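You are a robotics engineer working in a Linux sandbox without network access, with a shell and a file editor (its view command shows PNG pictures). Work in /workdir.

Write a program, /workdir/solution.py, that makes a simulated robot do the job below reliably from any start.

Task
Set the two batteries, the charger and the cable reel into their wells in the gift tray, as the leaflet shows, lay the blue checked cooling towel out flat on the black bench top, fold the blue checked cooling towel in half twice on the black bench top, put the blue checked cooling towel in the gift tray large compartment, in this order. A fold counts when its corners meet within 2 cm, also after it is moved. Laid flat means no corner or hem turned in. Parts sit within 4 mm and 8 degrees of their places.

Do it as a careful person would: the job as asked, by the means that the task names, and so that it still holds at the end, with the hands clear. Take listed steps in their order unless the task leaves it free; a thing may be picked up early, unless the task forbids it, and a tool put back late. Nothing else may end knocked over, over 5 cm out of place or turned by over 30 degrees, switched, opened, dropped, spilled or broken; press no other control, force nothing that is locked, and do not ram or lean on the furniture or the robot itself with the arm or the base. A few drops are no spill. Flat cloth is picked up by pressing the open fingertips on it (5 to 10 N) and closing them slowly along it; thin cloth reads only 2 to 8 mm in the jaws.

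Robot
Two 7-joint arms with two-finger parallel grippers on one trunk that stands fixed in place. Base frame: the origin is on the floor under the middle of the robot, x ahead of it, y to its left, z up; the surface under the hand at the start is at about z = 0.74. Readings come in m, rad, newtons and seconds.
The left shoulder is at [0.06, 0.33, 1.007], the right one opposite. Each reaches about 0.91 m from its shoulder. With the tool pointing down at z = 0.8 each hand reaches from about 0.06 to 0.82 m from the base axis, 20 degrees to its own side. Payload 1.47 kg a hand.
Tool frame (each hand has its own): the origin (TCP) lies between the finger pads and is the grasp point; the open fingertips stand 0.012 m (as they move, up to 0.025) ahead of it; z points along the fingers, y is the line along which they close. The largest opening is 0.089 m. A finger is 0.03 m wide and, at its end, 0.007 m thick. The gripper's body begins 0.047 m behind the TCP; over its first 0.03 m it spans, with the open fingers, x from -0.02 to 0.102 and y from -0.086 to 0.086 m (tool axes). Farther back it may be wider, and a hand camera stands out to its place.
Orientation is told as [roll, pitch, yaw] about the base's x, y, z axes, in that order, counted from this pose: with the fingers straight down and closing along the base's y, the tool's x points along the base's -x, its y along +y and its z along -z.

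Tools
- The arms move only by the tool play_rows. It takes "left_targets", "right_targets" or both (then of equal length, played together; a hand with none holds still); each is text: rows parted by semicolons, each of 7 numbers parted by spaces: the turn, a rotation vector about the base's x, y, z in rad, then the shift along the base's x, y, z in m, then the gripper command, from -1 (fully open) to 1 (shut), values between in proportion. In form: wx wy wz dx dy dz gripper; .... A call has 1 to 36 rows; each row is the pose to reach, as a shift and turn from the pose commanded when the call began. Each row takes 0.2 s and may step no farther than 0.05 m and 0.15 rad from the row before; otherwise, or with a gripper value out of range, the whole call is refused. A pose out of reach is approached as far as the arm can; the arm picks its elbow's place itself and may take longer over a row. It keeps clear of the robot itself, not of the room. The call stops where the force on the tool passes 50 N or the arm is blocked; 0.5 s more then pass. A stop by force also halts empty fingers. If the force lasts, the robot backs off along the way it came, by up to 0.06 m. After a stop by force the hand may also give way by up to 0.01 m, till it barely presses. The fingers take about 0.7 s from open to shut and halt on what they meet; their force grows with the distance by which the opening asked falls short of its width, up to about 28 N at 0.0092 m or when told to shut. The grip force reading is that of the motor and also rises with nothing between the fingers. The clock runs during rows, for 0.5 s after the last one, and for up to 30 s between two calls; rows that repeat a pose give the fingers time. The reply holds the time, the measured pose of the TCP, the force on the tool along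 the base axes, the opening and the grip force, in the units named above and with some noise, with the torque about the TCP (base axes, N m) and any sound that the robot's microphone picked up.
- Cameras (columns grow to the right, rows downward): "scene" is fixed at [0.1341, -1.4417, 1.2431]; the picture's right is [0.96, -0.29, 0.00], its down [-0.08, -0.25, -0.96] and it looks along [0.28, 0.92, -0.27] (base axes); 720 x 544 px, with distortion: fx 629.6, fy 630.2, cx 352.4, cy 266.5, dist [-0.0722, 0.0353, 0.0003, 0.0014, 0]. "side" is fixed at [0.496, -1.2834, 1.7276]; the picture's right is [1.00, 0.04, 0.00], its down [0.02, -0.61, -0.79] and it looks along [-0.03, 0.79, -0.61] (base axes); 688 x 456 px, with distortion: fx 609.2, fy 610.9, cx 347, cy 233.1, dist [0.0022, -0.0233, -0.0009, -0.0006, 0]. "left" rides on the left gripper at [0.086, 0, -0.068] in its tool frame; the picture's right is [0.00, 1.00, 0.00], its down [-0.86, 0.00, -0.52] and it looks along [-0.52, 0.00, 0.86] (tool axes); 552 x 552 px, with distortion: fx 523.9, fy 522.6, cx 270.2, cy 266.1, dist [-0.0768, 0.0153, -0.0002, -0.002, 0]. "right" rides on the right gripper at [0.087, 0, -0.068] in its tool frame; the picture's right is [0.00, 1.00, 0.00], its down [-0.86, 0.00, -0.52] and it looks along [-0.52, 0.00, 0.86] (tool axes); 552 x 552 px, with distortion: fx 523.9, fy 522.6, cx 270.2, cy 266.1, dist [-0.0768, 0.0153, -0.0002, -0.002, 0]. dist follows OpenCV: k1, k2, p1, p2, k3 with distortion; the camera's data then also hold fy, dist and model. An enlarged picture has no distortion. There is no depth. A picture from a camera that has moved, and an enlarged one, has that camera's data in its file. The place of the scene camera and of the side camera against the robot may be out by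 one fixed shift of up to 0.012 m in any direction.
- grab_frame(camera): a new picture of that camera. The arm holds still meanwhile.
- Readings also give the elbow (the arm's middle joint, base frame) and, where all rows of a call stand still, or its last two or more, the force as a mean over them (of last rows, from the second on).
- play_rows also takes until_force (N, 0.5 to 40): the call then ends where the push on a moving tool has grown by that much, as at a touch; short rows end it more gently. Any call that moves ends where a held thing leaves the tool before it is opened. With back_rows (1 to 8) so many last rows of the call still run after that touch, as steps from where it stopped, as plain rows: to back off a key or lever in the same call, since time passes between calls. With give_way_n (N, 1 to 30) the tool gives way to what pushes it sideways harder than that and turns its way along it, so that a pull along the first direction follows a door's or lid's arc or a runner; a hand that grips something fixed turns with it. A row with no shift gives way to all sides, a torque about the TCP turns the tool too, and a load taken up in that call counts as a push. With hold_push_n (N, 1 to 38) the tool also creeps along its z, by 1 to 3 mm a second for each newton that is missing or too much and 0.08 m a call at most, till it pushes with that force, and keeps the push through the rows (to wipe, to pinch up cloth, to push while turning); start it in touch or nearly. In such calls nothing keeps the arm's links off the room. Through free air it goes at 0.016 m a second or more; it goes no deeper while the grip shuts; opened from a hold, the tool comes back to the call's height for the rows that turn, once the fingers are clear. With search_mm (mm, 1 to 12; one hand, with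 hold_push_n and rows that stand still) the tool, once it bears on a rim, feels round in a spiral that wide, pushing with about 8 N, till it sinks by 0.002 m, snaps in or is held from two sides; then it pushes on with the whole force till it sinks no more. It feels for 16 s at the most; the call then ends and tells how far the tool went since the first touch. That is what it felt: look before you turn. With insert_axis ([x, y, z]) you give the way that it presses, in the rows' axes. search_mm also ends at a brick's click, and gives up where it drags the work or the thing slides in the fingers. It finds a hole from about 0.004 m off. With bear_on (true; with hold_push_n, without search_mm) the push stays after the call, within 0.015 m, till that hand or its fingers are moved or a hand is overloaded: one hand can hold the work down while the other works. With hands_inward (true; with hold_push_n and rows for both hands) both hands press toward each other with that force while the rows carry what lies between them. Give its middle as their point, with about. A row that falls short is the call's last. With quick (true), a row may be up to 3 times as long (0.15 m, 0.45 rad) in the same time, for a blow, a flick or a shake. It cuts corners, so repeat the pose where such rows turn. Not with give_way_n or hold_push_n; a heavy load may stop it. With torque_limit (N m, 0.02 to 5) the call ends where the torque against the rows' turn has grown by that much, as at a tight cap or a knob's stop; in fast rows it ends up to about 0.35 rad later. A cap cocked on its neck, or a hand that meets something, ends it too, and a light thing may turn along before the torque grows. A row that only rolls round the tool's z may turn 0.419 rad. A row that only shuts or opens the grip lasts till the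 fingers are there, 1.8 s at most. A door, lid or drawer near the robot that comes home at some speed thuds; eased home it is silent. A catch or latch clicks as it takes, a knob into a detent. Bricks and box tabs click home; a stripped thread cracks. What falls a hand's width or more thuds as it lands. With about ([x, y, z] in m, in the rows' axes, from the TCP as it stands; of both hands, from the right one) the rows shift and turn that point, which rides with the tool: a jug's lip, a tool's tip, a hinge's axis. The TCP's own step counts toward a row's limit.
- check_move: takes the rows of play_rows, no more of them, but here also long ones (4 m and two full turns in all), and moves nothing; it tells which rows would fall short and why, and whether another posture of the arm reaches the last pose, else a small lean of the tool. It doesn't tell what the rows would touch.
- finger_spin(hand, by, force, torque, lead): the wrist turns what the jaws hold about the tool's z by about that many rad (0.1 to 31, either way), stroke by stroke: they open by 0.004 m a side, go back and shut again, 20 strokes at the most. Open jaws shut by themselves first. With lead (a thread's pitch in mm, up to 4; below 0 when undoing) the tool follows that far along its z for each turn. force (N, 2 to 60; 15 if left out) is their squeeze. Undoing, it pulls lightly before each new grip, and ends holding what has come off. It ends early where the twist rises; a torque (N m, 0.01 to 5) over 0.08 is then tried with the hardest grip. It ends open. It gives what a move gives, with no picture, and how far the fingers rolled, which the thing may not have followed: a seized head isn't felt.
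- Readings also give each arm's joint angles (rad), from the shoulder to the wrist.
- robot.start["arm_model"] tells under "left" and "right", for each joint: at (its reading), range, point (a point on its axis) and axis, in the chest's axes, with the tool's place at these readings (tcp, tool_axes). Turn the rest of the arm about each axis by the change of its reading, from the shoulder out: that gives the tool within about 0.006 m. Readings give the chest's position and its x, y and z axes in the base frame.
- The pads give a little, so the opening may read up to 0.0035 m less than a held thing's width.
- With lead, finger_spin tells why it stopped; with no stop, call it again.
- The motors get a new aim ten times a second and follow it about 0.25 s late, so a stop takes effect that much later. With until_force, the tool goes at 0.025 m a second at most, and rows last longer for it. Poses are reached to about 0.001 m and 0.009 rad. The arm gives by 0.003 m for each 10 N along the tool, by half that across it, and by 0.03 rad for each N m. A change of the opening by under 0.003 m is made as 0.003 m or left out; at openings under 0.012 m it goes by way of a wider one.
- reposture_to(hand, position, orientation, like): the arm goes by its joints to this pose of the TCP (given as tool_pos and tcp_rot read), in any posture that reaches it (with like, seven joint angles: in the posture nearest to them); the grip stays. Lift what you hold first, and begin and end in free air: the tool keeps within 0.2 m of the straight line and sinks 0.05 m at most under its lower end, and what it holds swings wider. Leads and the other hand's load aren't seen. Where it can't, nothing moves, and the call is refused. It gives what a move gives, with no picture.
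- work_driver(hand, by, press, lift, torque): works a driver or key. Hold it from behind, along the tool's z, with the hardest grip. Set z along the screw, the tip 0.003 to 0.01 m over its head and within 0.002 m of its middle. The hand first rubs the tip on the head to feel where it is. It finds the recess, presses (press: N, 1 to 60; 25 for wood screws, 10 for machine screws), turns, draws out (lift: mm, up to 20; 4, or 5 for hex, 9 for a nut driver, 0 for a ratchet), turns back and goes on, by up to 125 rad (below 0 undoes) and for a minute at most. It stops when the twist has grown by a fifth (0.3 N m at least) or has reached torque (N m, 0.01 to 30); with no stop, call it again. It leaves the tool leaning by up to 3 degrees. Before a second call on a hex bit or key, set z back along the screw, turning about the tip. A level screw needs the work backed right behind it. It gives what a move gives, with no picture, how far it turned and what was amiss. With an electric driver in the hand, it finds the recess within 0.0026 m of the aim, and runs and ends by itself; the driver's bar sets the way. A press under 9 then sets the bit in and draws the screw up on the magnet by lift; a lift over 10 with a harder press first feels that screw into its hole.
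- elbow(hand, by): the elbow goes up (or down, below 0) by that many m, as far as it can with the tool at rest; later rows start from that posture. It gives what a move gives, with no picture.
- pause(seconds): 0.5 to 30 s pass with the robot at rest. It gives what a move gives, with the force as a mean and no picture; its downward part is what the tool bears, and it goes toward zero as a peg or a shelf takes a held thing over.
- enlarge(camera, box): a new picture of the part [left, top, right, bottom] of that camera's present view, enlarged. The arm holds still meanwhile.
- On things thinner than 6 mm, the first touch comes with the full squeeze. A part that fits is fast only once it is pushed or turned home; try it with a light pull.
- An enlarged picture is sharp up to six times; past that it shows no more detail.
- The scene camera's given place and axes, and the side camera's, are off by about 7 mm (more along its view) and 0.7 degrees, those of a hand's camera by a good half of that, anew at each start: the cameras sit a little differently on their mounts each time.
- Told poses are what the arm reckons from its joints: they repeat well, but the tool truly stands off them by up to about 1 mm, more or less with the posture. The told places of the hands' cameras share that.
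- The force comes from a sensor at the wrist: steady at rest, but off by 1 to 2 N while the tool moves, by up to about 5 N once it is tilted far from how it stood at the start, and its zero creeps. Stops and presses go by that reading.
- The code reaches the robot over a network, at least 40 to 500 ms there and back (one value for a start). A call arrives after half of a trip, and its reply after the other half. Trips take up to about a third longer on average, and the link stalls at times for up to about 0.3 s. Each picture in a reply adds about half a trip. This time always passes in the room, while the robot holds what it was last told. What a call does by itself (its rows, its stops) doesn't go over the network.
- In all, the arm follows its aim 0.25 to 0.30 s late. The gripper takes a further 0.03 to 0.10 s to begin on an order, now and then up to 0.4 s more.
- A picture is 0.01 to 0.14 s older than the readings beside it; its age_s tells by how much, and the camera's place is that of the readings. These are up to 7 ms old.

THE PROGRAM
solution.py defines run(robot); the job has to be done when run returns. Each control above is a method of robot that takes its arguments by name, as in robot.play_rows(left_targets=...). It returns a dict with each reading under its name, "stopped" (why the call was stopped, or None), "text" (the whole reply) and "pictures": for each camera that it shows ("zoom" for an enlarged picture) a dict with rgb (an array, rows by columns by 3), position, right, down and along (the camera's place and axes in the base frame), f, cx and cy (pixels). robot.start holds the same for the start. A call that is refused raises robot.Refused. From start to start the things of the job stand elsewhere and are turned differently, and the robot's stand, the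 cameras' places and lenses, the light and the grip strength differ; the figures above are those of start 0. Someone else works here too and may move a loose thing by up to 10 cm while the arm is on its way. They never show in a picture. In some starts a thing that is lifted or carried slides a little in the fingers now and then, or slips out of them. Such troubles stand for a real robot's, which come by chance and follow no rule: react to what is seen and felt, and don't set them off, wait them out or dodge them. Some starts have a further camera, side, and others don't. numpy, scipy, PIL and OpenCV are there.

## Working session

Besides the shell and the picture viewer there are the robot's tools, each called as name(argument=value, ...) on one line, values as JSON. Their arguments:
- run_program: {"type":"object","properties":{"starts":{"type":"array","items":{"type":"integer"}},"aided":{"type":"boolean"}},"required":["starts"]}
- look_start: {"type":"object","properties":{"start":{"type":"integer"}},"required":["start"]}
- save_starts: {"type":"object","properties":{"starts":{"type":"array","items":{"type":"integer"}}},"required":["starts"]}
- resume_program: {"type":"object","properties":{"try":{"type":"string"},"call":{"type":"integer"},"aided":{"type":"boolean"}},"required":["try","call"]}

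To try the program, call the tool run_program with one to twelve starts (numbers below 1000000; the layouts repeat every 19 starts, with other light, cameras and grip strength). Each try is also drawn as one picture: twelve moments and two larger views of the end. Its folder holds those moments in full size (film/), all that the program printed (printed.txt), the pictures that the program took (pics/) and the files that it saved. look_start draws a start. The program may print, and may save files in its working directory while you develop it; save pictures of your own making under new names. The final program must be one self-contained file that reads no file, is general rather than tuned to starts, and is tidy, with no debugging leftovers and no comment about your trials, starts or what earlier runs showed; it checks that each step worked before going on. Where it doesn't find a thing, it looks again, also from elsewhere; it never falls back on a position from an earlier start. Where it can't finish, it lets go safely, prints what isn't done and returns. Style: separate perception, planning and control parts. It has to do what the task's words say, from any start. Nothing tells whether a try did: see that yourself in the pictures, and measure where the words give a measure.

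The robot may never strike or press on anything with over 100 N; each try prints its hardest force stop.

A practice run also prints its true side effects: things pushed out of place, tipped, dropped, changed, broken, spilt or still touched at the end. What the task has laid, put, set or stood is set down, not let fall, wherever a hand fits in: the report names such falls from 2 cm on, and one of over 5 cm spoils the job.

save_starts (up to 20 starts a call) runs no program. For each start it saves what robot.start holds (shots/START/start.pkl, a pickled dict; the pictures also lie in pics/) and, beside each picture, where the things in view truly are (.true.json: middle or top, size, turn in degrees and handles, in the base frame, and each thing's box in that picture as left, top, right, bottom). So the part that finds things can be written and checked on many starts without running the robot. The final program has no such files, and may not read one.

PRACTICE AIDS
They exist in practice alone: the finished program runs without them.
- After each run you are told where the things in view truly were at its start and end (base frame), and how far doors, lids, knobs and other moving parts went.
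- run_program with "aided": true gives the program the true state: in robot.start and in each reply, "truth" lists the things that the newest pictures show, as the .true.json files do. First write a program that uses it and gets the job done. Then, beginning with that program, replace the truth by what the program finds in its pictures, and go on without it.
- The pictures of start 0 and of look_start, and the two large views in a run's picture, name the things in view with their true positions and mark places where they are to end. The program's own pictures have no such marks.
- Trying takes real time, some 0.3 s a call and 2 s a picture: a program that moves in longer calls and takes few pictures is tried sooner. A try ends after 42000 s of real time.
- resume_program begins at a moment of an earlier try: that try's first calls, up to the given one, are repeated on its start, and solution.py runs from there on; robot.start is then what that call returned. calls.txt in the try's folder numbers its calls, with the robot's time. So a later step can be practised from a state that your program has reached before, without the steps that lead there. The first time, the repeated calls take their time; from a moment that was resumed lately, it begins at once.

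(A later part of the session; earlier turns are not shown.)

```bash
cd /workdir/dev && cat e_cloth.py
```

```text
# ---------------------------------------------------------------- the job: handling cloth

class Slipped(Exception):
    """The towel is not where the hands expect it."""


class ClothHandler:
    """Sees, pinches, carries and releases the towel."""

    def __init__(self, bench):
        self.bench, self.arms, self.eyes = bench, bench.arms, bench.eyes
        self.area = WorkArea(bench.find_edge(), bench.tray)
        self.last_seen = self.area.centre + [0.1, 0.15]
        self.facing = {}

    def sheet(self, view, z=CLOTH_Z):
        return Sheet(view, functools.partial(self.area.shows_bench, view), z)

    def view_from_above(self, hand, xy, distance):
        target = at_height(xy, BENCH_Z)
        yaws = SIDE[hand] * math.pi * np.array([0.5, 1.5, 1.0])
        poses = [viewpoint(hand, target, distance, yaw, self.bench.tray, tilt=0.45) for yaw in yaws]
        pose = next(filter(None, poses), None)
        if pose:
            self.arms.approach({hand: pose})
        return self.eyes.look(hand)

    def survey(self, distance=0.52, z=CLOTH_Z):
        """The whole towel as seen from above; it is searched for where it is not in its last place."""
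        shifts = itertools.product((0.0, 0.25), (0.0, 0.3, -0.3))
        for xy in [self.last_seen] + [self.area.centre + shift for shift in shifts]:
            for _ in range(3):
                sheet = self.sheet(self.view_from_above(self.free_hand_for(xy), xy, distance), z)
                if sheet.area < 0.003:
                    break
                aim, xy = xy, (sheet.outline.min(axis=0) + sheet.outline.max(axis=0)) / 2
                if np.linalg.norm(xy - aim) < 0.05:
                    break
            if sheet.area > 0.003:
                self.last_seen = xy
                return sheet
        raise Unfinished("the towel was not found")

    def free_hand_for(self, xy):
        """The hand that is nearer to a place, after the other has made room."""
        hand, other = HANDS if xy[1] > -0.09 else HANDS[::-1]
        self.bench.park(other)
        return hand

    def hover_over(self, grips, spots, yaws):
        """Brings open hands over spots on the towel's edge and returns these as seen from there."""
        self.arms.approach({hand: grips[hand].start(hand, spot, yaws[hand]).shifted(0.075 * UP).but(opening=FULL_OPENING)
                            for hand, spot in spots.items()})
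        seen = {}
        for hand, spot in spots.items():
            sheet = self.sheet(self.eyes.look(hand))
            if not len(sheet.outline) or np.linalg.norm(sheet.outline - spot.p, axis=1).min() > 0.022 + spot.blunt:
                raise Slipped
            seen[hand] = sheet.corner_near(spot)
            note("hover", hand, _D.n - 1, spot.p, (seen[hand].p - spot.p) * 1000, seen[hand].blunt * 1000, seen[hand].score)
        return seen

    def press_on(self, grips, spots, yaws):
        """Sets the open fingertips down and tips each hand until both its fingers bear.

        Returns the grips as they then are."""
        arms, push = self.arms, max(grip.push for grip in grips.values())
        starts = {hand: grips[hand].start(hand, spot, yaws[hand]) for hand, spot in spots.items()}
        arms.move({hand: pose.shifted(0.02 * UP) for hand, pose in starts.items()}, step=0.02, settle=2)
        unloaded = {hand: arms.load(hand) for hand in spots}
        arms.move(starts, step=0.01)
        for _ in range(7):
            arms.move({hand: grips[hand].pose(hand, spot, yaws[hand], grips[hand].opening, tips_of(arms.pose[hand])[2])
                       for hand, spot in spots.items()}, settle=3, hold_push_n=push)
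            levers = {hand: bearing_point(arms.load(hand) - unloaded[hand], arms.pose[hand]) @ spot.inward
                      for hand, spot in spots.items()}
            note("  touch", *[(grips[h].thick * 1000, tips_of(arms.pose[h])[2] * 1000, (arms.load(h) - unloaded[h])[2], levers[h] * 1000) for h in spots])
            uneven = [hand for hand in spots if not -0.05 < levers[hand] < 0.012]
            if not uneven:
                break
            grips = grips | {hand: grips[hand].levelled(levers[hand]) for hand in uneven}
        return grips

    def take(self, grip, spots, yaws):
        grips = dict.fromkeys(spots, grip)
        return self.pinch(grips, self.hover_over(grips, spots, yaws), yaws)

    def pinch(self, grips, spots, yaws):
        """Pinches the towel at some spots and lifts them a little. Returns the hands' poses at the pinch."""
        arms = self.arms
        grips = self.press_on(grips, spots, yaws)
        arms.move({hand: grips[hand].closing(hand, spot, yaws[hand], tips_of(arms.pose[hand])[2])
                   for hand, spot in spots.items()}, hold_push_n=max(grip.push for grip in grips.values()))
        arms.move({hand: arms.pose[hand].shifted(0.002 * UP) for hand in spots})
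        arms.move({hand: arms.pose[hand].but(opening=0.0) for hand in spots})
        note("pinched", *[arms.opening(hand) * 1000 for hand in spots])
        pinched = {hand: arms.pose[hand] for hand in spots}
        self.carry({hand: tip_pose(hand, tips_of(pose) + at_height(spots[hand].inward * 0.003, 0.0), 0.02, pose.yaw)
                    for hand, pose in pinched.items()})
        self.facing.update({hand: yaws[hand] - angle_of(spot.inward) for hand, spot in spots.items()})
        return pinched

    def yaw_for(self, hand, inner):
        """The yaw that has a hand's inner finger on the given side."""
        return wrap(inner + self.facing[hand], middle_yaw(hand, self.area.centre))

    def holds(self, hand):
        return self.arms.pose[hand].opening == 0 and self.arms.opening(hand) > 0.0004

    def carry(self, paths, step=0.03, **options):
        """Moves hands that hold the towel, and sees that they still do."""
        stopped = self.arms.move(paths, step=step, **options)
        if stopped or not all(map(self.holds, paths)):
            note("slipped", *[self.arms.opening(hand) * 1000 for hand in paths])
            raise Slipped

    def release(self, *hands, opening=0.05):
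        arms = self.arms
        arms.move({hand: arms.pose[hand].but(opening=opening) for hand in hands}, jaw=0.012)
        arms.move({hand: arms.pose[hand].at_z(max(arms.pose[hand].p[2], 0.85)) for hand in hands})

    def put_down(self):
        """Lays whatever the hands still hold down in the work area and lets it go."""
        arms, area = self.arms, self.area
        holding = list(filter(self.holds, HANDS))
        for hand in set(HANDS) - set(holding[:1]):
            self.release(hand)
            self.bench.park(hand)
        for hand in holding[:1]:
            now = arms.pose[hand]
            line = laying_line(area.centre - [0.06, 0.0], area.centre + [0.14, 0.0], 0.2)
            stations = [(now.p[:2], HANGING), (line[0][0], HANGING), *line]
            arms.move({hand: [tip_pose(hand, xy, max(height, 0.03), now.yaw) for xy, height in stations]}, step=0.03)
            self.release(hand)
            self.last_seen = area.centre

    def let_go(self):
        """Lowers what the hands still hold to just above the bench or the tray, and releases it there."""
        for hand in (hand for hand in HANDS if self.arms.pose[hand].opening == 0):
            pose = self.arms.pose[hand]
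            if self.holds(hand):
                self.arms.move({hand: pose.at_z(min(pose.p[2], 0.81 if self.area.tray.covers(pose.p, 0.05) else 0.785))})
            self.release(hand)

    def shake_out(self):
        """Hangs the towel from a pleat in its top layer, which undoes its folds, and lays it in the work area."""
        for _ in range(4):
            view = self.view_from_above(self.free_hand_for(self.last_seen), self.last_seen, 0.45)
            cloth = blue_cloth(view, self.area.tray)
            hand, spot = pleat_spot(cloth, self.area.tray) if len(cloth) > 500 else (None, None)
            if hand is None:
                return
            yaw = jaw_yaw(hand, spot)
            self.bench.park(HANDS[hand == "left"])
            self.arms.approach({hand: PLEAT_GRIP.start(hand, spot, yaw).shifted(0.08 * UP)})
            try:
                self.pinch({hand: PLEAT_GRIP}, {hand: spot}, {hand: yaw})
                return self.put_down()
            except Slipped:
                self.let_go()

    def brush(self, hand, start, end):
        """Passes the fingers just over the folded towel to turn a hem back out. They stand apart, as shut ones snag it."""
        arms, yaw = self.arms, jaw_yaw(hand, Corner(end, unit(start - end)))
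        first, last = (tip_pose(hand, xy, 0.007, yaw, opening=0.016) for xy in (start, end))
        arms.approach({hand: first.shifted(0.035 * UP)})
        arms.move({hand: first}, step=0.012)
        arms.move({hand: last}, step=0.005, until_force=5)
        arms.move({hand: arms.pose[hand].at_z(0.84)})

    def feel_thickness(self, hand, corner, depths):
        """How high the cloth lies under a light press, at some depths inside a corner."""
        arms, yaw, heights = self.arms, jaw_yaw(hand, corner), []
        spots = [tip_pose(hand, corner.p + depth * corner.inward, 0.007, yaw) for depth in depths]
        self.bench.park(HANDS[hand == "left"])
        arms.approach({hand: spots[0].shifted(0.03 * UP)})
        for spot in spots:
            arms.move({hand: [arms.pose[hand].at_z(spot.p[2] + 0.02), spot.shifted(0.02 * UP), spot]}, step=0.012, settle=2)
            arms.move({hand: spot}, settle=8, hold_push_n=4)
            heights.append(tips_of(arms.pose[hand])[2])
        arms.move({hand: arms.pose[hand].at_z(0.84)})
        note("feel", np.array(heights) * 1000)
        return np.array(heights)

    def smooth(self, corners, layers, sweep=True):
        """Slides the top layer at some corners, given by hand with their shifts, and turns their tips back out."""
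        def paths(heights):
            return {hand: smoothing_path(hand, *corners[hand], heights[hand], sweep) for hand in corners}

        arms, push = self.arms, SMOOTHING_GRIP.push
        for hand in set(HANDS) - set(corners):
            self.bench.park(hand)
        starts = {hand: path[0] for hand, path in paths(dict.fromkeys(corners, 0.004 + 0.0015 * layers)).items()}
        if not arms.approach({hand: pose.shifted(0.03 * UP) for hand, pose in starts.items()}):
            return
        arms.move(starts, step=0.01, settle=2)
        arms.move(starts, settle=4, hold_push_n=push)
        note("  press", *[(tips_of(arms.pose[h])[2] * 1000, arms.force(h)) for h in corners])
        arms.move(paths({hand: tips_of(arms.pose[hand])[2] for hand in corners}), settle=1, hold_push_n=push)
        note("  slid", *[(tips_of(arms.pose[h])[2] * 1000, arms.force(h)) for h in corners])
        arms.move({hand: arms.pose[hand].at_z(0.84) for hand in corners})


# ---------------------------------------------------------------- the job: laying the towel out flat

class Spreader:
    """Gets two corners of a long edge into the hands and lays the towel out from them."""

    def __init__(self, cloth):
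        self.cloth, self.arms, self.area = cloth, cloth.arms, cloth.area

    def lay_flat(self):
        """Returns the towel as seen once it lies flat in the work area."""
        before, idle = None, 0
        for _ in range(12):
            sheet, flat = self.smooth_out()
            if flat:
                return sheet
            idle = idle + 1 if before and sheet.lies_as(before) else 0
            corners, before = idle < 2 and near_corners(sheet, self.area), sheet
            try:
                if corners:
                    self.turn_over(corners)
                elif idle == 3:
                    self.cloth.shake_out()
                else:
                    self.untangle(sheet)
            except Slipped:
                self.cloth.put_down()
        raise Unfinished("the towel does not lie flat")

    def smooth_out(self):
        """Turns the corners of a towel that lies open back out. Returns it as then seen, and whether it lies flat."""
        for lap in range(3):
            sheet = self.cloth.survey()
            shape = sheet.shape
            if not shape or not shape.is_like(FLAT, 0.03) or np.linalg.norm(shape.middle - self.area.centre) > 0.05:
                break
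            doubtful = [corner for corner in shape.corners if corner.blunt > (0.0105 if lap else 0.006)]
            if not doubtful or lap == 2:
                return sheet, not doubtful and shape.is_like(FLAT)
            for corner in doubtful:
                self.cloth.smooth({"left" if corner.p[1] > shape.middle[1] else "right": (corner, np.zeros(2))}, layers=1)
        return sheet, False

    def draw_taut(self, xy, inner):
        """Lifts the towel clear in both hands and draws them apart. Returns their distance and their yaws."""
        arms, cloth, height = self.arms, self.cloth, TOWEL_SHORT + 0.05
        apart = (arms.pose["left"].p - arms.pose["right"].p)[:2]
        span = min(np.linalg.norm(apart) - 0.02, 0.42)
        yaws = {hand: cloth.yaw_for(hand, inner[hand]) for hand in HANDS}
        closer = at_height(unit(apart) * 0.012, 0.0)
        cloth.carry({hand: within_reach(hand, arms.pose[hand].at_z(0.92).shifted(-SIDE[hand] * closer)) for hand in HANDS})
        cloth.carry(side_by_side(xy, height, span - 0.025, yaws), settle=2)
        slack = arms.force("right")[1] - arms.force("left")[1]
        while span < HANGING:
            cloth.carry(side_by_side(xy, height, span, yaws), settle=2)
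            note("  span", span, arms.force("right")[1] - arms.force("left")[1] - slack)
            if arms.force("right")[1] - arms.force("left")[1] - slack > 1.0:
                break
            span += 0.008
        return span - 0.008, yaws

    def lay_out(self, left_inner):
        """Lays the towel down from the corners in both hands. False, with both held, if they are no neighbours."""
        area, cloth = self.area, self.cloth
        span, yaws = self.draw_taut((area.near + 0.07, area.middle), {"left": left_inner, "right": -math.pi / 4})
        if span > 0.39:
            return False
        line = laying_line(np.array([area.near - 0.045, area.middle]), np.array([area.far - 0.02, area.middle]), 0.275)
        cloth.carry(as_paths([side_by_side(xy, height, span, yaws) for xy, height in line]))
        cloth.release(*HANDS)
        cloth.last_seen = area.centre
        return True

    def turn_over(self, corners):
        """Takes the near corners and lays the towel out anew, face down, with these at the far side."""
        self.cloth.take(CORNER_GRIP, corners, {hand: leading_yaw(hand, corner) for hand, corner in corners.items()})
        if not self.lay_out(math.pi / 4):
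            raise Slipped

    def lay_triangle(self):
        """Lays the towel down folded along the diagonal that the hands hold, which shows its other two corners.

        False if what they hold is too short to be the diagonal."""
        area, y = self.area, max(self.area.right + 0.29, 0.05)
        span, yaws = self.draw_taut((area.near + 0.07, y), {"left": -math.pi / 2, "right": math.pi / 2})
        line = laying_line(np.array([area.near, y]), np.array([area.near + 0.27, y]), 0.23)
        self.cloth.carry(as_paths([side_by_side(xy, max(height, 0.012), span, yaws) for xy, height in line]))
        self.cloth.last_seen = np.array([area.near + 0.17, y])
        return span > 0.34

    def untangle(self, sheet):
        """Hangs the towel from one corner, which shows another. With no corner to be seen, any tip will do."""
        cloth, area = self.cloth, self.area
        corner = next((c for c in sheet.corners if c.score > 1.0 and can_pinch("left", c, area.tray)), None)
        middle = sheet.outline.mean(axis=0)
        tips = sorted(sheet.outline[::10], key=lambda p: -np.linalg.norm(p - middle))
        first = corner or next((tip for tip in map(sheet.tip_at, tips) if can_pinch("left", tip, area.tray)), None)
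        if first is None or not sheet.sure.all() and area.tray.covers(sheet.outline, 0.02).any():
            return cloth.shake_out()
        cloth.bench.park("right")
        note("first", bool(corner))
        cloth.take(CORNER_GRIP, {"left": first}, {"left": leading_yaw("left", first)})
        self.trail()
        if corner:
            self.take_second_corner()
        else:
            cloth.release("left")

    def trail(self):
        """Hangs the towel from the left hand and lays it down lengthwise, its far end toward the right hand."""
        now, area, yaw = self.arms.pose["left"], self.area, self.cloth.yaw_for("left", -math.pi / 2)
        start = np.array([area.near + 0.17, max(area.right + 0.08, -0.12)])
        line = laying_line(start, start + [0.0, HANGING], HANGING - 0.04)
        self.cloth.carry({"left": [tip_pose("left", now.p[:2], 0.2, now.yaw), tip_pose("left", (start[0], now.p[1]), 0.45, yaw)]
                          + [tip_pose("left", xy, max(height, 0.02), yaw) for xy, height in line]})
        self.cloth.last_seen = start + [0.0, HANGING / 2]

    def take_second_corner(self):
        """With one corner in the left hand, the right takes corners until the two hold a long edge."""
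        cloth, arms = self.cloth, self.arms
        for _ in range(3):
            held = arms.pose["left"].p[:2]
            sheet = cloth.sheet(cloth.view_from_above("right", (self.area.near + 0.14, held[1] - 0.31), 0.46))
            if not len(sheet.outline):
                raise Slipped
            note("second", _D.n - 1, [(c.score, np.linalg.norm(c.p - held)) for c in sheet.corners if c.score > 0.3], *(towel_truth() or []))
            neighbour = next((c for c in sheet.corners if c.score > 0.6 and 0.325 < np.linalg.norm(c.p - held) < 0.39
                              and c.inward @ heading(angle_of(held - c.p) - math.pi / 4) > 0.9
                              and can_pinch("right", c, self.area.tray)), None)
            if neighbour:
                cloth.take(CORNER_GRIP, {"right": neighbour}, {"right": leading_yaw("right", neighbour)})
                if self.lay_out(math.pi / 4 if lies_on_top(sheet, neighbour) else -0.75 * math.pi):
                    return
            else:
                tip = sheet.tip_farthest_from(held)
                cloth.take(CORNER_GRIP, {"right": tip}, {"right": jaw_yaw("right", tip)})
            diagonal = self.lay_triangle()
            cloth.release("right")
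            if not diagonal:
                break
        cloth.release("left")


# ---------------------------------------------------------------- the job: folding and packing the towel

class Folder:
    """Folds the flat towel twice and puts it in the tray."""

    def __init__(self, cloth, flat):
        self.cloth, self.arms, self.area = cloth, cloth.arms, cloth.area
        self.sheet, self.phases = flat, flat.corner_phases()

    def lies_like(self, size, slack):
        return bool(self.sheet.shape) and self.sheet.shape.is_like(size, slack)

    def fold_twice(self):
        """Whether the towel has come to lie folded twice with its corners together."""
        for fold, unfolded in ((self.fold_lengthwise, FLAT), (self.fold_across, HALF)):
            for attempt in range(4):
                note("==", fold.__name__, "call", _D.calls)
                if fold(attempt):
                    break
                if not self.lies_like(unfolded, 0.016):
                    return False
            else:
                return False
        return True

    def fold_lengthwise(self, attempt):
        """Takes the far corners onto the near ones.

        Laying the towel out has left the far left tip standing up. Taken by its faces it gets no crease, by which
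        it would tuck under in the second fold."""
        cloth, sheet = self.cloth, self.sheet
        near_right, far_right, far_left, near_left = map(sheet.corner_by_check, sheet.shape.corners, self.phases)
        spots, targets = {"left": far_left, "right": far_right}, {"left": near_left, "right": near_right}
        grips = {"left": CORNER_GRIP if attempt % 2 else TIP_GRIP, "right": CORNER_GRIP}
        turns = {hand: -SIDE[hand] * math.pi / 2 for hand in HANDS}
        yaws = {hand: jaw_yaw(hand, spots[hand], turns[hand]) for hand in HANDS}
        try:
            cloth.hover_over(grips, spots, yaws)
            starts = cloth.pinch(grips, spots, yaws)
            cloth.carry({hand: fold_arc(hand, starts[hand], target.p + (grips[hand].depth - 0.007) * target.inward,
                                        turns[hand], -0.45 * target.inward, 0.1, 0.012)
                         for hand, target in targets.items()}, step=0.02)
            cloth.release(*HANDS, opening=0.04)
            cloth.last_seen = (sheet.shape.middle + sheet.shape.middle_of("near").p) / 2
        except Slipped:
            cloth.let_go()
        return self.align(HALF, [near_left, near_right])

    def fold_across(self, _):
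        """Takes the left end, both layers of it, onto the right end."""
        cloth, shape = self.cloth, self.sheet.shape
        corner = self.sheet.outermost(shape.corners[0])
        spot, target = (replace(end, p=end.p - 0.012 * corner.edges[0]) for end in map(shape.middle_of, ("left", "right")))
        turn = wrap(angle_of(-target.inward) - angle_of(spot.inward))
        try:
            start = self.take_both_layers("left", spot)
            cloth.carry({"left": fold_arc("left", start, target.p + (TWO_LAYER_GRIP.depth + 0.004) * target.inward, turn,
                                          -0.3 * target.inward, 0.09, 0.02)}, step=0.025)
            cloth.release("left", opening=0.04)
            cloth.last_seen = (shape.middle + target.p) / 2
        except Slipped:
            cloth.let_go()
        self.sheet = cloth.survey(0.4)
        if not self.lies_like(QUARTER, 0.035):
            return False
        self.brush_flap(corner)
        return self.align(QUARTER, [corner]) and self.is_even(self.sheet.outermost(self.sheet.shape.corners[0]))

    def take_both_layers(self, hand, spot):
        """Pinches an end of the towel until its lower layer no longer stays behind. Returns the pose at the pinch."""
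        cloth, grip, yaw = self.cloth, TWO_LAYER_GRIP, jaw_yaw(hand, spot)
        cloth.hover_over({hand: grip}, {hand: spot}, {hand: yaw})
        for _ in range(4):
            start = cloth.pinch({hand: grip}, {hand: spot}, {hand: yaw})[hand]
            if not cloth.sheet(cloth.eyes.look(hand)).covers(spot.p + 0.01 * spot.inward):
                return start
            note("left behind", _D.n - 1)
            self.arms.move({hand: [start, grip.start(hand, spot, yaw)]}, jaw=0.012)
            grip = replace(grip, thick=grip.thick + 0.0003)
        raise Slipped

    def brush_flap(self, corner):
        """The pinch leaves the flap's hem turned back: one hand holds the towel while the other brushes it out."""
        arms, (hold, strokes) = self.arms, brushing_plan(corner)
        arms.approach({"left": hold.shifted(0.05 * UP)})
        arms.move({"left": hold}, step=0.012)
        arms.move({"left": hold}, settle=3, hold_push_n=6, bear_on=True)
        for start, end in strokes:
            self.cloth.brush("right", start, end)
        arms.move({"left": arms.pose["left"].at_z(0.85)})

    def is_even(self, corner):
        """Whether the open corner feels no thicker than the rest, as it would with a hidden tip tucked under."""
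        *at_corner, inside = self.cloth.feel_thickness("left", corner, (0.02, 0.037, 0.075))
        return max(at_corner) < inside + 0.0045

    def align(self, size, lower):
        """Slides the corners that were turned over onto the lower ones, as these were noted. True if they meet."""
        layers = 2 if size is HALF else 4
        for lap in range(5):
            sheet = self.sheet = self.cloth.survey(0.52 if size is HALF else 0.36, BENCH_Z + 0.0015 * layers)
            if not self.lies_like(size, 0.035):
                return False
            near_right, _, _, near_left = sheet.shape.corners
            if size is HALF:
                stacks = [sheet.stack_at(near_left, self.phases[2][::-1], 1, 2), sheet.stack_at(near_right, self.phases[1][::-1], 0, 2)]
            else:
                stacks = [sheet.stack_at(near_right, self.phases[3][::-1], 1, 3)]
            moves = [(top, offset_to_lower(top, outer, noted)) for (top, outer), noted in zip(stacks, lower)]
            note("align", *[(mm(s), t.score) for t, s in moves])
            moves = {hand: move if move[0].score > 1.0 else (outer, np.zeros(2))
                     for hand, move, (_, outer) in zip(HANDS, moves, stacks)
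                     if np.linalg.norm(move[1]) > 0.004 + 0.001 * lap or move[0].score <= 1.0 or size is HALF and not lap}
            if not moves:
                return self.lies_like(size, 0.018)
            self.cloth.smooth(moves, layers)
        return False

    def put_in_tray(self):
        """Tows the towel by its closed corner, where all layers hang together. True if it then lies folded in the tray."""
        cloth, bench, shape, hand = self.cloth, self.cloth.bench, self.sheet.shape, "right"
        bench.park("left")
        bench.locate_tray()
        tray = self.area.tray = bench.tray
        corner, bearing = shape.corners[2], angle_of(shape.points[2] - shape.points[0])
        for _ in range(5):
            note("== tow", corner.p, bearing)
            yaws = {hand: jaw_yaw(hand, corner, 1.5 * (tray.yaw + PACKED_BEARING - bearing))}
            try:
                if tray.covers(corner.p, 0.05):
                    self.arms.approach({hand: FOUR_LAYER_GRIP.start(hand, corner, yaws[hand]).shifted(0.075 * UP)})
                    start = cloth.pinch({hand: FOUR_LAYER_GRIP}, {hand: corner}, yaws)[hand]
                else:
                    start = cloth.take(FOUR_LAYER_GRIP, {hand: corner}, yaws)[hand]
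                cloth.carry({hand: towing_path(hand, start, bearing, tray)}, step=0.025)
                cloth.release(hand, opening=0.04)
            except Slipped:
                cloth.let_go()
            grip = tips_of(self.arms.pose[hand])[:2]
            bearing += self.arms.pose[hand].yaw - yaws[hand]
            cloth.last_seen = grip - 0.1 * heading(bearing)
            seen = blue_cloth(cloth.view_from_above(hand, cloth.last_seen, 0.38), tray)
            note("packed", _D.n - 1, len(seen) and (bounding_box(seen), tray.local(seen).min(0), tray.local(seen).max(0)), *(towel_truth() or []))
            if not is_folded_twice(seen):
                break
            if in_compartment(seen, tray):
                return self.align_in_tray(hand, leading_corner(seen, grip - 0.3 * heading(bearing))[0])
            corner, bearing = leading_corner(seen, grip)
            if not can_pinch(hand, corner, tray, FOUR_LAYER_GRIP):
                break
        return False

    def align_in_tray(self, hand, corner):
        """Draws the flap, which the way into the tray shifts, back onto the open corner. True if the corners meet."""
        cloth = self.cloth
        for lap in range(5):
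            sheet = cloth.sheet(cloth.view_from_above(hand, corner.p + 0.08 * corner.inward, 0.36), TRAY_FLOOR + 0.006)
            top, corner = sheet.stack_at(corner, self.phases[3][::-1], 1, 3)
            shift = offset_to_lower(top, corner)
            note("align tray", _D.n - 1, mm(shift), top.score, tips())
            if np.linalg.norm(shift) < 0.005 + 0.001 * lap:
                return True
            cloth.smooth({hand: (top, shift)}, layers=7, sweep=False)
        return False


# ---------------------------------------------------------------- the whole job

def pack_towel(bench):
    cloth = ClothHandler(bench)
    for _ in range(LAPS):
        folder = Folder(cloth, Spreader(cloth).lay_flat())
        folded = folder.fold_twice()
        if folded and folder.put_in_tray():
            return
        if folded or cloth.survey().area < 0.7 * TOWEL_LONG * TOWEL_SHORT:
            cloth.shake_out()
    raise Unfinished("the towel does not lie folded in the tray")


def set_parts(bench):
    bench.get_to_know()
    PartSetter(bench).set_all()


def run(robot):
    bench = Bench(robot)
    steps = [("the parts into their wells", set_parts), ("the towel flat, folded twice and into the tray", pack_towel)]
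    try:
        while steps:
            steps[0][1](bench)
            del steps[0]
    except (Unfinished, robot.Refused) as trouble:
        print("Not done: %s (%s)" % ("; ".join(name for name, _ in steps), trouble))
    bench.withdraw()
```

```bash
cd /workdir/dev && cat c_cloth.py && cat x21.py && cat mkr.py mk.sh dbg2.py x5.py
```

```text
# ---------------------------------------------------------------- planning: the towel

HANGING = math.hypot(TOWEL_LONG, TOWEL_SHORT)
PACKED_BEARING = -math.atan2(*QUARTER)  # of the folded towel's diagonal toward its closed corner, in the tray


@dataclass
class WorkArea:
    """The free part of the bench, left of the tray, where the towel is laid out with its long edges across."""
    edge: float
    tray: Tray

    @property
    def right(self):
        return self.tray.centre[1] + TRAY_HALF[1]

    @property
    def near(self):
        return max(self.edge + 0.03, 0.275)

    @property
    def far(self):
        return self.near + TOWEL_SHORT

    @property
    def middle(self):
        """As far from the tray and the leaflet as the right arm's reach to the towel's corners and middle allows."""
        x, y = SHOULDER["right"]
        in_reach = min(y + aside + math.sqrt(max(0.68 ** 2 - (ahead - x) ** 2, 0.0))
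                       for ahead, aside in ((self.far, TOWEL_LONG / 2), (self.near + TOWEL_SHORT / 2, 0.0)))
        return max(np.clip(in_reach, self.right + 0.24, self.right + 0.35), 0.03)

    @property
    def centre(self):
        return np.array([self.far - TOWEL_SHORT / 2, self.middle])

    def shows_bench(self, view, points):
        """Which points on the bench are hidden by neither the tray nor the leaflet."""
        free = points[..., 0] > self.edge + 0.002
        for height in (0.0, 0.03, 0.1, 0.2):
            above = points + (view.centre - points) * height / (view.centre[2] - BENCH_Z)
            free &= ~self.tray.covers(above, 0.004) if height < 0.05 else True
            free &= ~self.tray.in_leaflet_zone(above)
        return free


def tip_pose(hand, xy, height, yaw, lean=(0.0, 0.0), opening=0.0):
    """The pose that has the fingertips at this height over a spot on the bench."""
    tips, lead = at_height(xy, BENCH_Z + height), fingertip_lead(opening)
    pose = within_reach(hand, Pose(tips + lead * UP, yaw, lean, opening))
    return pose.but(p=tips - lead * pose.axes[:, 2])


def tips_of(pose):
    """Where the fingertips are, with their height counted from the bench."""
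    return pose.p + fingertip_lead(pose.opening) * pose.axes[:, 2] - BENCH_Z * UP


def jaw_yaw(hand, spot, turn=0.0):
    """The yaw that sets the jaws across the cloth's edge and leaves the wrist most play for a turn."""
    return wrap(angle_of(spot.inward) + math.pi / 2, middle_yaw(hand, spot.p) - turn / 2, math.pi)


def leading_yaw(hand, spot):
    """The yaw that has the inner finger on the side from which the wrist can make every turn of a lay."""
    middle = middle_yaw(hand, spot.p)
    return np.clip(wrap(angle_of(spot.inward) - math.pi / 2, middle), middle - 2.8, middle + 2.8)


@dataclass
class Grip:
    """A way to pinch cloth: the inner finger holds it down while the outer one sweeps its edge up into a loop.

    `depth` is how far inside the edge the inner finger stands, `thick` how thick the cloth lies there."""
    opening: float
    depth: float
    push: float
    thick: float

    def pose(self, hand, spot, yaw, opening, height):
        lean = -self.thick / (max(opening, 0.018) + 0.007)
        return tip_pose(hand, spot.p + spot.inward * (self.depth - opening / 2), height, yaw, lean * spot.inward, opening)

    def start(self, hand, spot, yaw):
        return self.pose(hand, spot, yaw, self.opening, 0.005 + self.thick)

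    def levelled(self, lever):
        """The grip tipped toward the finger that bears less, given how far inward of their middle the load acts."""
        return replace(self, thick=self.thick + (0.0006 + 0.1 * self.thick) * np.clip((lever - 0.007) / 0.02, -1, 1))

    def closing(self, hand, spot, yaw, height):
        return [self.pose(hand, spot, yaw, opening, height + 0.0005 * (opening - self.opening) / self.opening)
                for opening in np.linspace(self.opening, 0.01 + self.thick, 7)[1:]]


CORNER_GRIP = Grip(0.05, 0.032, 7, 0.0008)
TIP_GRIP = Grip(0.04, 0.022, 5, 0.0008)  # takes a tip that stands up by its faces
TWO_LAYER_GRIP = Grip(0.06, 0.044, 9, 0.002)
FOUR_LAYER_GRIP = Grip(0.056, 0.038, 9, 0.004)
PLEAT_GRIP = Grip(0.045, 0.0225, 7, 0.0)  # both fingers on the cloth: it takes the top layer only
SMOOTHING_GRIP = Grip(0.014, 0.066, 3, -0.003)  # the inner finger bears, the outer one passes just over the cloth


def smoothing_path(hand, corner, shift, height, sweep):
    """The poses that slide the top layer by a shift, hold it there and pass the outer finger over its corner."""
    grip, yaw = replace(SMOOTHING_GRIP, depth=max(SMOOTHING_GRIP.depth, 2 * corner.blunt + 0.028)), jaw_yaw(hand, corner)
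    stations = [(share, grip.opening) for share in np.linspace(0, 1, 6)]
    stations += [(1.0, opening) for opening in np.linspace(grip.opening, 0.086, 11)[1:] if sweep]
    return [grip.pose(hand, replace(corner, p=corner.p + share * shift), yaw, opening, height) for share, opening in stations]


def brushing_plan(corner):
    """For the towel folded twice, with this open corner: where the left hand holds it, and the right hand's strokes."""
    def at(depth, across):
        return corner.p + [depth, across] @ corner.edges

    across = corner.edges[1]
    hold = tip_pose("left", at(0.074, 0.16), 0.012, wrap(angle_of(-across), 1.5 * math.pi), 0.45 * across, 0.08)
    strokes = [(at(0.074, 0.085), at(0.074, -0.015)), (at(0.122, 0.09), at(0.122, -0.015)), (at(0.05, 0.085), at(0.0, -0.012))]
    return hold, strokes


def offset_to_lower(top, outer, noted=None):
    """How far the top layer's corner has to go to lie on the lower one, which was `noted` before it was covered.

    What shows beyond the noted corner may be a layer in between, so the top one goes only half way there."""
    showing = outer.edges @ (outer.p - top.p)
    lower = outer.edges @ (noted.p - top.p) if noted else np.minimum(showing, 0.0)
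    return np.where(showing < -0.003, (showing + np.maximum(lower, showing)) / 2 + 0.001, np.maximum(lower, 0.0)) @ outer.edges


def bearing_point(load, pose):
    """Where, counted from between the fingertips, a load on them (force, torque about the TCP) acts."""
    moment = load[3:] - np.cross(fingertip_lead(pose.opening) * pose.axes[:, 2], load[:3])
    return left_of(moment[:2]) / max(load[2], 2.0)


def can_pinch(hand, spot, tray, grip=CORNER_GRIP):
    """Whether the hand reaches the spot upright, and its fingers find level ground there."""
    pose = grip.start(hand, spot, jaw_yaw(hand, spot))
    fingers = pose.p[:2] + np.array([[x, y] for x in np.linspace(-0.018, 0.018, 19) for y in np.linspace(-0.045, 0.045, 46)]
                                    ) @ np.array([left_of(spot.inward), spot.inward])
    return np.linalg.norm(pose.lean) < grip.thick / grip.opening + 0.025 and tray.ground_under(fingers).max() <= TRAY_FLOOR


def pleat_spot(cloth, tray):
    """A hand and a place well inside the towel's outline where it can pinch."""
    outline = np.float32(cv2.convexHull(np.float32(cloth)))
    for p in sorted(cloth[::23], key=lambda p: -cv2.pointPolygonTest(outline, tuple(p), True)):
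        for hand in sorted(HANDS, key=lambda hand: np.linalg.norm(p - SHOULDER[hand])):
            spot = Corner(p, heading(tray.yaw))
            if can_pinch(hand, spot, tray, PLEAT_GRIP):
                return hand, spot
    return None, None


def side_by_side(xy, height, span, yaws):
    return {hand: tip_pose(hand, (xy[0], xy[1] + SIDE[hand] * span / 2), height, yaws[hand]) for hand in HANDS}


def as_paths(stations):
    return {hand: [poses[hand] for poses in stations] for hand in stations[0]}


def laying_line(start, end, length):
    """Places and heights along which a hanging cloth is laid down, dragging its lower end a little."""
    way = unit(end - start)
    return [(start, length + 0.03), (end - way * length, length - 0.01), (end - way * 0.03, 0.04), (end, 0.006)]


def fold_arc(hand, start, goal, turn, lean, rise, end_height):
    """The poses that take a held edge over to its goal, too low to lift the crease."""
    stations = ((0.06, 0.3 * rise, 0.0), (0.25, 0.8 * rise, 0.3), (0.5, rise, 0.6), (0.75, 0.8 * rise, 0.9),
                (0.92, 0.35 * rise, 1.0), (1.0, end_height, 1.0))
    origin = tips_of(start)[:2]
    return [tip_pose(hand, origin + (goal - origin) * share, height, start.yaw + turn * min(1.0, share / 0.9), lean * tip)
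            for share, height, tip in stations]


def towing_path(hand, start, bearing, tray):
    """The poses that tow the folded towel by its closed corner into the large compartment.

    It follows like a trailer: its axle is steered along a curve that comes in over the tray's near left corner."""
    drawbar, final = 0.14, tray.yaw + PACKED_BEARING + 0.05
    first = tips_of(start)[:2] - drawbar * heading(bearing)
    last = tray.points([0.071, -0.015, 0.0])[:2] - drawbar * heading(final)
    way = np.linalg.norm(last - first)
    knots = [first, first + 0.5 * way * heading(bearing), last - 0.85 * way * heading(final), last]
    curve, shares = BPoly(np.array(knots)[:, None], [0, 1]), np.linspace(0, 1, 600)
    bearings = np.unwrap([angle_of(tangent) for tangent in curve(shares, 1)])
    places = curve(shares) + drawbar * np.array([heading(angle) for angle in bearings])
    run = np.concatenate([[0.0], np.cumsum(np.linalg.norm(np.diff(places, axis=0), axis=1))])
    poses = []
    for k in np.searchsorted(run, np.linspace(0, run[-1], 2 + round(run[-1] / 0.018))[1:] - 1e-9):
        left = run[-1] - run[k]
        off_tray = np.max(np.abs(tray.local(places[k])) - TRAY_HALF)
        height = min(np.interp(off_tray, [0.04, 0.12], [0.065, 0.04]), 0.03 + 0.35 * left, 0.025 + 0.7 * run[k])
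        lean = 0.25 * min(1.0, run[k] / 0.07, 0.3 + left / 0.12) * heading(bearings[k])
        poses.append(tip_pose(hand, places[k], height, start.yaw + bearings[k] - bearings[0], lean))
    return poses


def near_corners(sheet, area):
    """The two corners at the ends of the near long edge, by hand, if they are to be seen."""
    corners = [corner for corner in sheet.corners if corner.score > 0.6]
    if sheet.shape and sheet.area > 0.8 * TOWEL_LONG * TOWEL_SHORT:
        corners += [corner for corner in sheet.shape.corners if corner.blunt < 0.02]
    for left, right in itertools.permutations(corners, 2):
        across = angle_of(left.p - right.p)
        if (abs(left.gap_to(right) - TOWEL_LONG + 0.02) < 0.04 and math.sin(across) > 0.3
                and left.inward @ heading(across - 2.36) > 0.9 and right.inward @ heading(across - 0.79) > 0.9
                and can_pinch("left", left, area.tray) and can_pinch("right", right, area.tray)):
            return {"left": left, "right": right}
    return None


def lies_on_top(sheet, corner):
    """Whether, of a towel folded along a diagonal, the half with its near right corner is the upper one."""
    along = heading(angle_of(corner.inward) + math.pi / 4)
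    other = heading(angle_of(along) - 0.29)
    overlap = corner.p + 0.15 * along - 0.08 * left_of(along)
    strengths = [np.abs(sheet.check_waves(overlap - 0.045 * (way - left_of(way)), way, -left_of(way), 0.09)).sum()
                 for way in (along, other)]
    note("on top", strengths)
    return strengths[0] > strengths[1]
def tow(hand, start, bearing, tray):
    """The poses that tow the folded towel by its closed corner into the large compartment.

    It follows like a trailer: its axle is steered along a curve that comes in over the tray's near left corner."""
    drawbar, final = P.get('bar', .14), tray.yaw + PACKED_BEARING + 0.05
    first = tips_of(start)[:2] - drawbar * heading(bearing)
    last = tray.points([0.071, -0.015, 0.0])[:2] - drawbar * heading(final)
    way = np.linalg.norm(last - first)
    knots = [first, first + P.get('k1', .5) * way * heading(bearing), last - P.get('k2', .85) * way * heading(final), last]
    curve, shares = BPoly(np.array(knots)[:, None], [0, 1]), np.linspace(0, 1, 600)
    bearings = np.unwrap([angle_of(tangent) for tangent in curve(shares, 1)])
    places = curve(shares) + drawbar * np.array([heading(angle) for angle in bearings])
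    run = np.concatenate([[0.0], np.cumsum(np.linalg.norm(np.diff(places, axis=0), axis=1))])
    poses = []
    for k in np.searchsorted(run, np.linspace(0, run[-1], 2 + round(run[-1] / 0.018))[1:] - 1e-9):
        left = run[-1] - run[k]
        off_tray = np.max(np.abs(tray.local(places[k])) - TRAY_HALF)
        height = min(np.interp(off_tray, P.get('ramp', [0.04, 0.12]), P.get('hs', [0.065, 0.04])), 0.03 + 0.35 * left, 0.025 + 0.7 * run[k])
        lean = P.get('lean', .25) * min(1.0, run[k] / 0.07, 0.3 + left / 0.12) * heading(bearings[k])
        poses.append(tip_pose(hand, places[k], height, start.yaw + bearings[k] - bearings[0], lean))
    return poses


def shear(tag, bearing):
    C = np.array([t for t in _D.truth if 'towel' in t['name']][0]['own_corners']); R = np.array([heading(bearing), left_of(heading(bearing))])
    note(tag, _D.n - 1, ' '.join('%d,%d,%d' % (*mm(R @ (q[:2] - C[:, :2].mean(0))), mm(q[2] - .741)) for q in C), 'SPREAD %.0f' % (1000 * np.linalg.norm(C[:, None] - C, axis=2).max()))
def run(robot):
    name, c, f = resume(robot); a = c.arms; hand = 'right'; tray = c.area.tray
    a.move({h: a.pose[h].at_z(max(.86, a.pose[h].p[2])) for h in HANDS}); c.bench.park('left')
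    c.last_seen = np.array(P.get('at', [.36, .13])); shape = c.sheet(c.view_from_above(hand, c.last_seen, .38), .746).shape
    corner, bearing = shape.corners[2], angle_of(shape.points[2] - shape.points[0]); shear('before', bearing)
    if P.get('cross', 1):
        o = P.get('o', .07); grip = Grip(o, o / 2, P.get('push', 7), 0.0)
        spot = Corner(corner.p + P.get('d', .025) * corner.inward, left_of(corner.inward))
    else:
        grip, spot = replace(FOUR_LAYER_GRIP, **P.get('grip', {})), corner
    yaw = jaw_yaw(hand, spot, 1.5 * (tray.yaw + PACKED_BEARING - bearing))
    if P.get('hover'): spot = c.hover_over({hand: grip}, {hand: spot}, {hand: yaw})[hand]
    else: a.approach({hand: grip.start(hand, spot, yaw).shifted(.06 * UP)})
    if P.get('cross', 1):
        at = lambda o, h: tip_pose(hand, spot.p, h, yaw, opening=o)
        a.move({hand: at(o, .007)}, step=.01, settle=2); a.move({hand: at(o, .007)}, settle=8, hold_push_n=grip.push)
        h = tips_of(a.pose[hand])[2]; note('down', h * 1000)
        a.move({hand: [at(q, h) for q in np.linspace(o, .014, 9)[1:]]}, hold_push_n=grip.push)
        a.move({hand: a.pose[hand].shifted(.002 * UP)}); a.move({hand: a.pose[hand].but(opening=0.)}); note('pinched', a.opening(hand) * 1000)
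        start = a.pose[hand]; c.carry({hand: at(0., .02)}); zoom(a, hand, (76, 130, 476, 530))
    else:
        start = c.pinch({hand: grip}, {hand: spot}, {hand: yaw})[hand]
    shear('lifted', bearing); path = tow(hand, start, bearing, tray); n = len(path)
    for part in (path[:n // 4], path[n // 4:n // 2], path[n // 2:3 * n // 4], path[3 * n // 4:]):
        c.carry({hand: part}, step=.025); scene(c, tips_of(a.pose[hand]) + [-.04, .06, .72], 70); shear('towed', bearing + a.pose[hand].yaw - yaw)
    c.release(hand, opening=.04); bearing += a.pose[hand].yaw - yaw
    c.view_from_above(hand, tips_of(a.pose[hand])[:2] - .1 * heading(bearing), .38); shear('packed', bearing)
"""python3 mkr.py x14.py 'PARAMS' run:call:flatsnap ... -> solution.py with the states embedded (keyed by clock)"""
import sys,glob,pickle,subprocess,numpy as np,os
cache=pickle.load(open('states.pkl','rb')) if os.path.exists('states.pkl') else {}
for a in sys.argv[3:]:
    from t18 import sheet_of
    run,call,snap=a.split(':'); r,s=run.split('s'); d='/workdir/runs/%s_start%s/'%(r,s)
    t=[float(l.split()[1]) for l in open(d+'calls.txt') if l.split()[0]==call][0]
    c,y,m,e=pickle.load(open(d+'state.pkl','rb'))
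    ph=np.array(sheet_of(glob.glob(d+'snap_%03d_*.pkl'%int(snap))[0])[0].corner_phases()).tolist() if snap.isdigit() else [v for v in cache.values() if v[0]==snap][0][6]
    cache[t]=(run,c.tolist(),float(y),{k:v.tolist() for k,v in m.items()},float(e),int(call),ph)
pickle.dump(cache,open('states.pkl','wb'))
open('_st.py','w').write('STATES = %r\nP = dict(%s)\n'%(cache,sys.argv[2])+'''
def resume(robot):
    name, c, y, m, e, call, ph = STATES[min(STATES, key=lambda t: abs(t - robot.start['clock']))]
    b = resumed_bench(Counting(robot)); b.tray = Tray(np.array(c), y); b.eyes.mount = {k: np.array(v) for k, v in m.items()}
    b.find_edge = lambda: e; _D.calls = call
    pickle.dump((b.tray.centre, b.tray.yaw, b.eyes.mount, e), open('state.pkl', 'wb'))
    c = ClothHandler(b); _D.area = c.area; note(name, P)
    f = Folder.__new__(Folder); f.cloth, f.arms, f.area, f.phases = c, c.arms, c.area, [np.array(v) for v in ph]
    return name, c, f
''')
subprocess.run(['./mk.sh','_st.py','xlib.py',sys.argv[1]])
#!/bin/bash
cd /workdir/dev; cat a_head.py b_see.py b_tray.py $(ls b_cloth.py 2>/dev/null) c_plan.py $(ls c_cloth.py 2>/dev/null) d_ctl.py e_parts.py $(ls e_cloth.py 2>/dev/null) dbg2.py "$@" > ../solution.py; python3 -m py_compile ../solution.py


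# ---- debug layer (not in the final file)
import time, pickle
T0 = time.time()
np.set_printoptions(precision=3, suppress=True, linewidth=200)
def _fmt(x):
    if isinstance(x, (float, np.floating)): return "%.3f" % x
    if isinstance(x, (tuple, list)): return "(" + " ".join(_fmt(v) for v in x) + ")"
    return str(x)
def note(*a):
    with open("log.txt", "a") as f: f.write(" ".join(_fmt(x) for x in a) + "\n")
class _D: n = 0; calls = 0; truth = None; arms = None; area = None
_take0 = Arms._take
def _take(s, r): _D.arms = s; _take0(s, r)
Arms._take = _take
_move0 = Arms.move
def _move(s, paths, **k):
    r = _move0(s, paths, **k)
    for h, p in paths.items():
        g = p if isinstance(p, Pose) else list(p)[-1]
        if not r and 'hold_push_n' not in k and (np.linalg.norm(g.p - s.pose[h].p) > 0.009 or g.turn_to(s.pose[h]) > 0.05):
            note('SHORT', h, g.p, g.yaw, g.lean, s.pose[h].p, s.pose[h].yaw, s.pose[h].lean, s.reading[h + '_joint angles'])
    if r and 'changed by as much' not in r: note('STOP', r, s.reading['clock'], *[s.pose[h].p for h in paths])
    return r
Arms.move = _move
def _look(s, hand):
    r = s.robot.grab_frame(camera=hand)
    pic = dict(r['pictures'][hand]); pic['truth'] = _D.truth = r.get('truth'); pic['mount'] = s.mount[hand]
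    if _D.area: pic['area'] = (_D.area.edge, _D.area.tray.centre, _D.area.tray.yaw)
    pic['pose'] = {h: vars(p) for h, p in _D.arms.pose.items()}
    pickle.dump(pic, open('snap_%03d_%s.pkl' % (_D.n, hand), 'wb')); _D.n += 1
    return View(pic, s.mount[hand])
Eyes.look = _look
def trace(cls, *names):
    for name in names:
        def wrapped(*a, _f=getattr(cls, name), _n=name, **k):
            r = _f(*a, **k)
            d = (r.p, r.yaw, r.misfit * 1000) if isinstance(r, Part) else r if isinstance(r, (bool, float, type(None), np.bool_)) else type(r).__name__
            note('<', _n, 'snap', _D.n, 't %.0f real %.0f' % (_D.arms.reading['clock'], time.time() - T0), d)
            return r
        setattr(cls, name, wrapped)
_fm = fit_mount
def fit_mount(s):
    m, e = _fm(s); note('mount', s[0][1].kind.name, (m * 1000).round(1), e.round(1)); return m, e
trace(Bench, 'get_to_know')
trace(PartSetter, 'try_to_set')
def check_held(e, tray, old, o):
    ts = [t for t in _D.truth or [] if e.kind.name in t['name']]
    t = min(ts, key=lambda t: np.linalg.norm(t['centre'] - e.p), default=None)
    note('held', e.kind.name[:3], _D.n - 1, t and ((t['centre'] - e.p) * 1000).round(1), t and t['tilt'], 'o', o, 'tray', ((tray.centre - old.centre) * 1000).round(1), tray.quality)
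STILL = 1.0
def towel_truth():
    t = [t for t in _D.truth or [] if 'towel' in t['name']]
    if not t: return t
    c = np.array(t[0]['own_corners']); d = np.linalg.norm(c[:, None] - c, axis=2).max()
    return (str(c.round(3).tolist()).replace(' ', ''), t[0].get('lies_open'), 'spread %.0f' % (d * 1000) if d < 0.1 else '')
def resumed_bench(robot):
    """Rebuilds the program's state at a resumed moment from /workdir/dev/state."""
    b = Bench(robot)
    for h, sg in (('left', 1), ('right', -1)):
        j = robot.start[h + '_joint angles']
        b.arms.pose[h].yaw = wrap(b.arms.pose[h].yaw, angle_of(wrist_offset(h, b.arms.pose[h])) + sg * (math.pi + j[6]))
        if b.arms.opening(h) < 0.012 and robot.start[h + '_grip_force'] > 10: b.arms.pose[h].opening = 0.
    return b
LAPS = 1
mm = lambda v: (np.asarray(v) * 1000).round().astype(int)
def tips():
    t = [t for t in _D.truth or [] if 'towel' in t['name']]
    if not t: return ''
    c = np.array(t[0]['own_corners']); D = np.linalg.norm(c[:, None] - c, axis=2); f = lambda v: '%d,%d,%d' % tuple(mm(v))
    if D.max() < .15: return ' '.join(f(v - [*c.mean(0)[:2], .741]) for v in c) + ' SPREAD %.0f' % (D.max() * 1000)
    o = np.argsort(c[:, 1]); return ' '.join('%d%d:%s z%d' % (*sorted(p), f(c[max(p)] - c[min(p)]), 1000 * c[p, 2].max() - 741) for p in (o[:2], o[2:]))
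trace(Spreader, 'lay_out', 'lay_triangle', 'trail')
_sv = ClothHandler.survey
def _survey(s, *a, **k):
    _D.area = s.area
    r = _sv(s, *a, **k); sh = r.shape
    note('survey', _D.n - 1, 'call', _D.calls, r.area / TOWEL_LONG / TOWEL_SHORT, sh and ((sh.sides * 1000).round(), round(sh.ragged * 1000), [round(c.blunt * 1000) for c in sh.corners]), *((towel_truth() or []) if r.area > .07 or not sh else [tips()])); return r
ClothHandler.survey = _survey
def zoom(a, h, box=(176, 270, 376, 470)):
    r = a.robot.enlarge(camera=h, box=list(box))
    pic = dict(r['pictures']['zoom']); pic['truth'] = _D.truth = r.get('truth')
    pickle.dump(pic, open('snap_%03d_z%s.pkl' % (_D.n, h[0]), 'wb')); _D.n += 1
def peek(cloth, tag, hand='left'):
    cloth.eyes.look(hand); note(tag, _D.n - 1, *(towel_truth() or []), *[(tips_of(cloth.arms.pose[h]), cloth.arms.force(h)) for h in HANDS if cloth.holds(h)])
class Counting:
    def __init__(s, robot): s._r = robot
    def __getattr__(s, n):
        v = getattr(s._r, n)
        if n in ('start', 'Refused'): return v
        def f(**k):
            _D.calls += 1; return v(**k)
        return f
def scene(c, p, half=45, cam='scene'):
    pic = c.arms.robot.grab_frame(camera=cam)['pictures'][cam]; u, v = View(pic).pixels(p)
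    r = c.arms.robot.enlarge(camera=cam, box=[int(u - half), int(v - half), int(u + half), int(v + half)])
    pic = dict(r['pictures']['zoom']); pic['truth'] = _D.truth = r.get('truth')
    pickle.dump(pic, open('snap_%03d_zs.pkl' % _D.n, 'wb')); _D.n += 1
_tr0 = Arms.travel
def _travel(s, goals, clear=0.0):
    j0 = {h: s.reading[h + '_joint angles'] for h in goals}
    r = _tr0(s, goals, clear)
    for h in goals:
        j = s.reading[h + '_joint angles']
        if JOINTS and (abs(j[2]) > 0.7 or abs(j[4]) > 0.7): note('J', h, s.pose[h].p, s.pose[h].yaw, np.round(j0[h][:6], 1), np.round(j[:6], 1))
    return r
Arms.travel = _travel
JOINTS = False
def true_part(kind, xy):
    ts = [t for t in _D.truth or [] if kind.name in t['name']]
    if kind is BATTERY and len(ts) > 1: return [(t['centre'], t['tilt']) for t in ts]
    return [(t['centre'], t['yaw'], t['tilt']) for t in ts]
trace(PartSetter, 'clear_tray', 'take_out')
def rel(tag, cloth=None, hand=None):
    """corners relative to the lowest one, mm"""
    t = [t for t in _D.truth or [] if 'towel' in t['name']]
    if not t: return note(tag, _D.n - 1, 'no truth')
    c = np.array(t[0]['own_corners']); d = np.linalg.norm(c[:, None] - c, axis=2).max()
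    note(tag, _D.n - 1, c.mean(0)[:2], ' '.join('%d,%d,%d' % tuple(v) for v in ((c - [*c.mean(0)[:2], .741]) * 1000).round()), 'SPREAD %.0f' % (d * 1000))
_run = run
_ci = ClothHandler.__init__
def _init(s, b):
    _ci(s, b); note('edge', s.area.edge, s.area.middle, 'call', _D.calls); _D.area = s.area
    pickle.dump((b.tray.centre, b.tray.yaw, b.eyes.mount, s.area.edge), open('state.pkl', 'wb'))
ClothHandler.__init__ = _init
trace(ClothHandler, 'shake_out'); trace(Folder, 'put_in_tray')
def run(robot):
    _run(Counting(robot)); note('END', _D.arms.reading['clock'], time.time() - T0)
```

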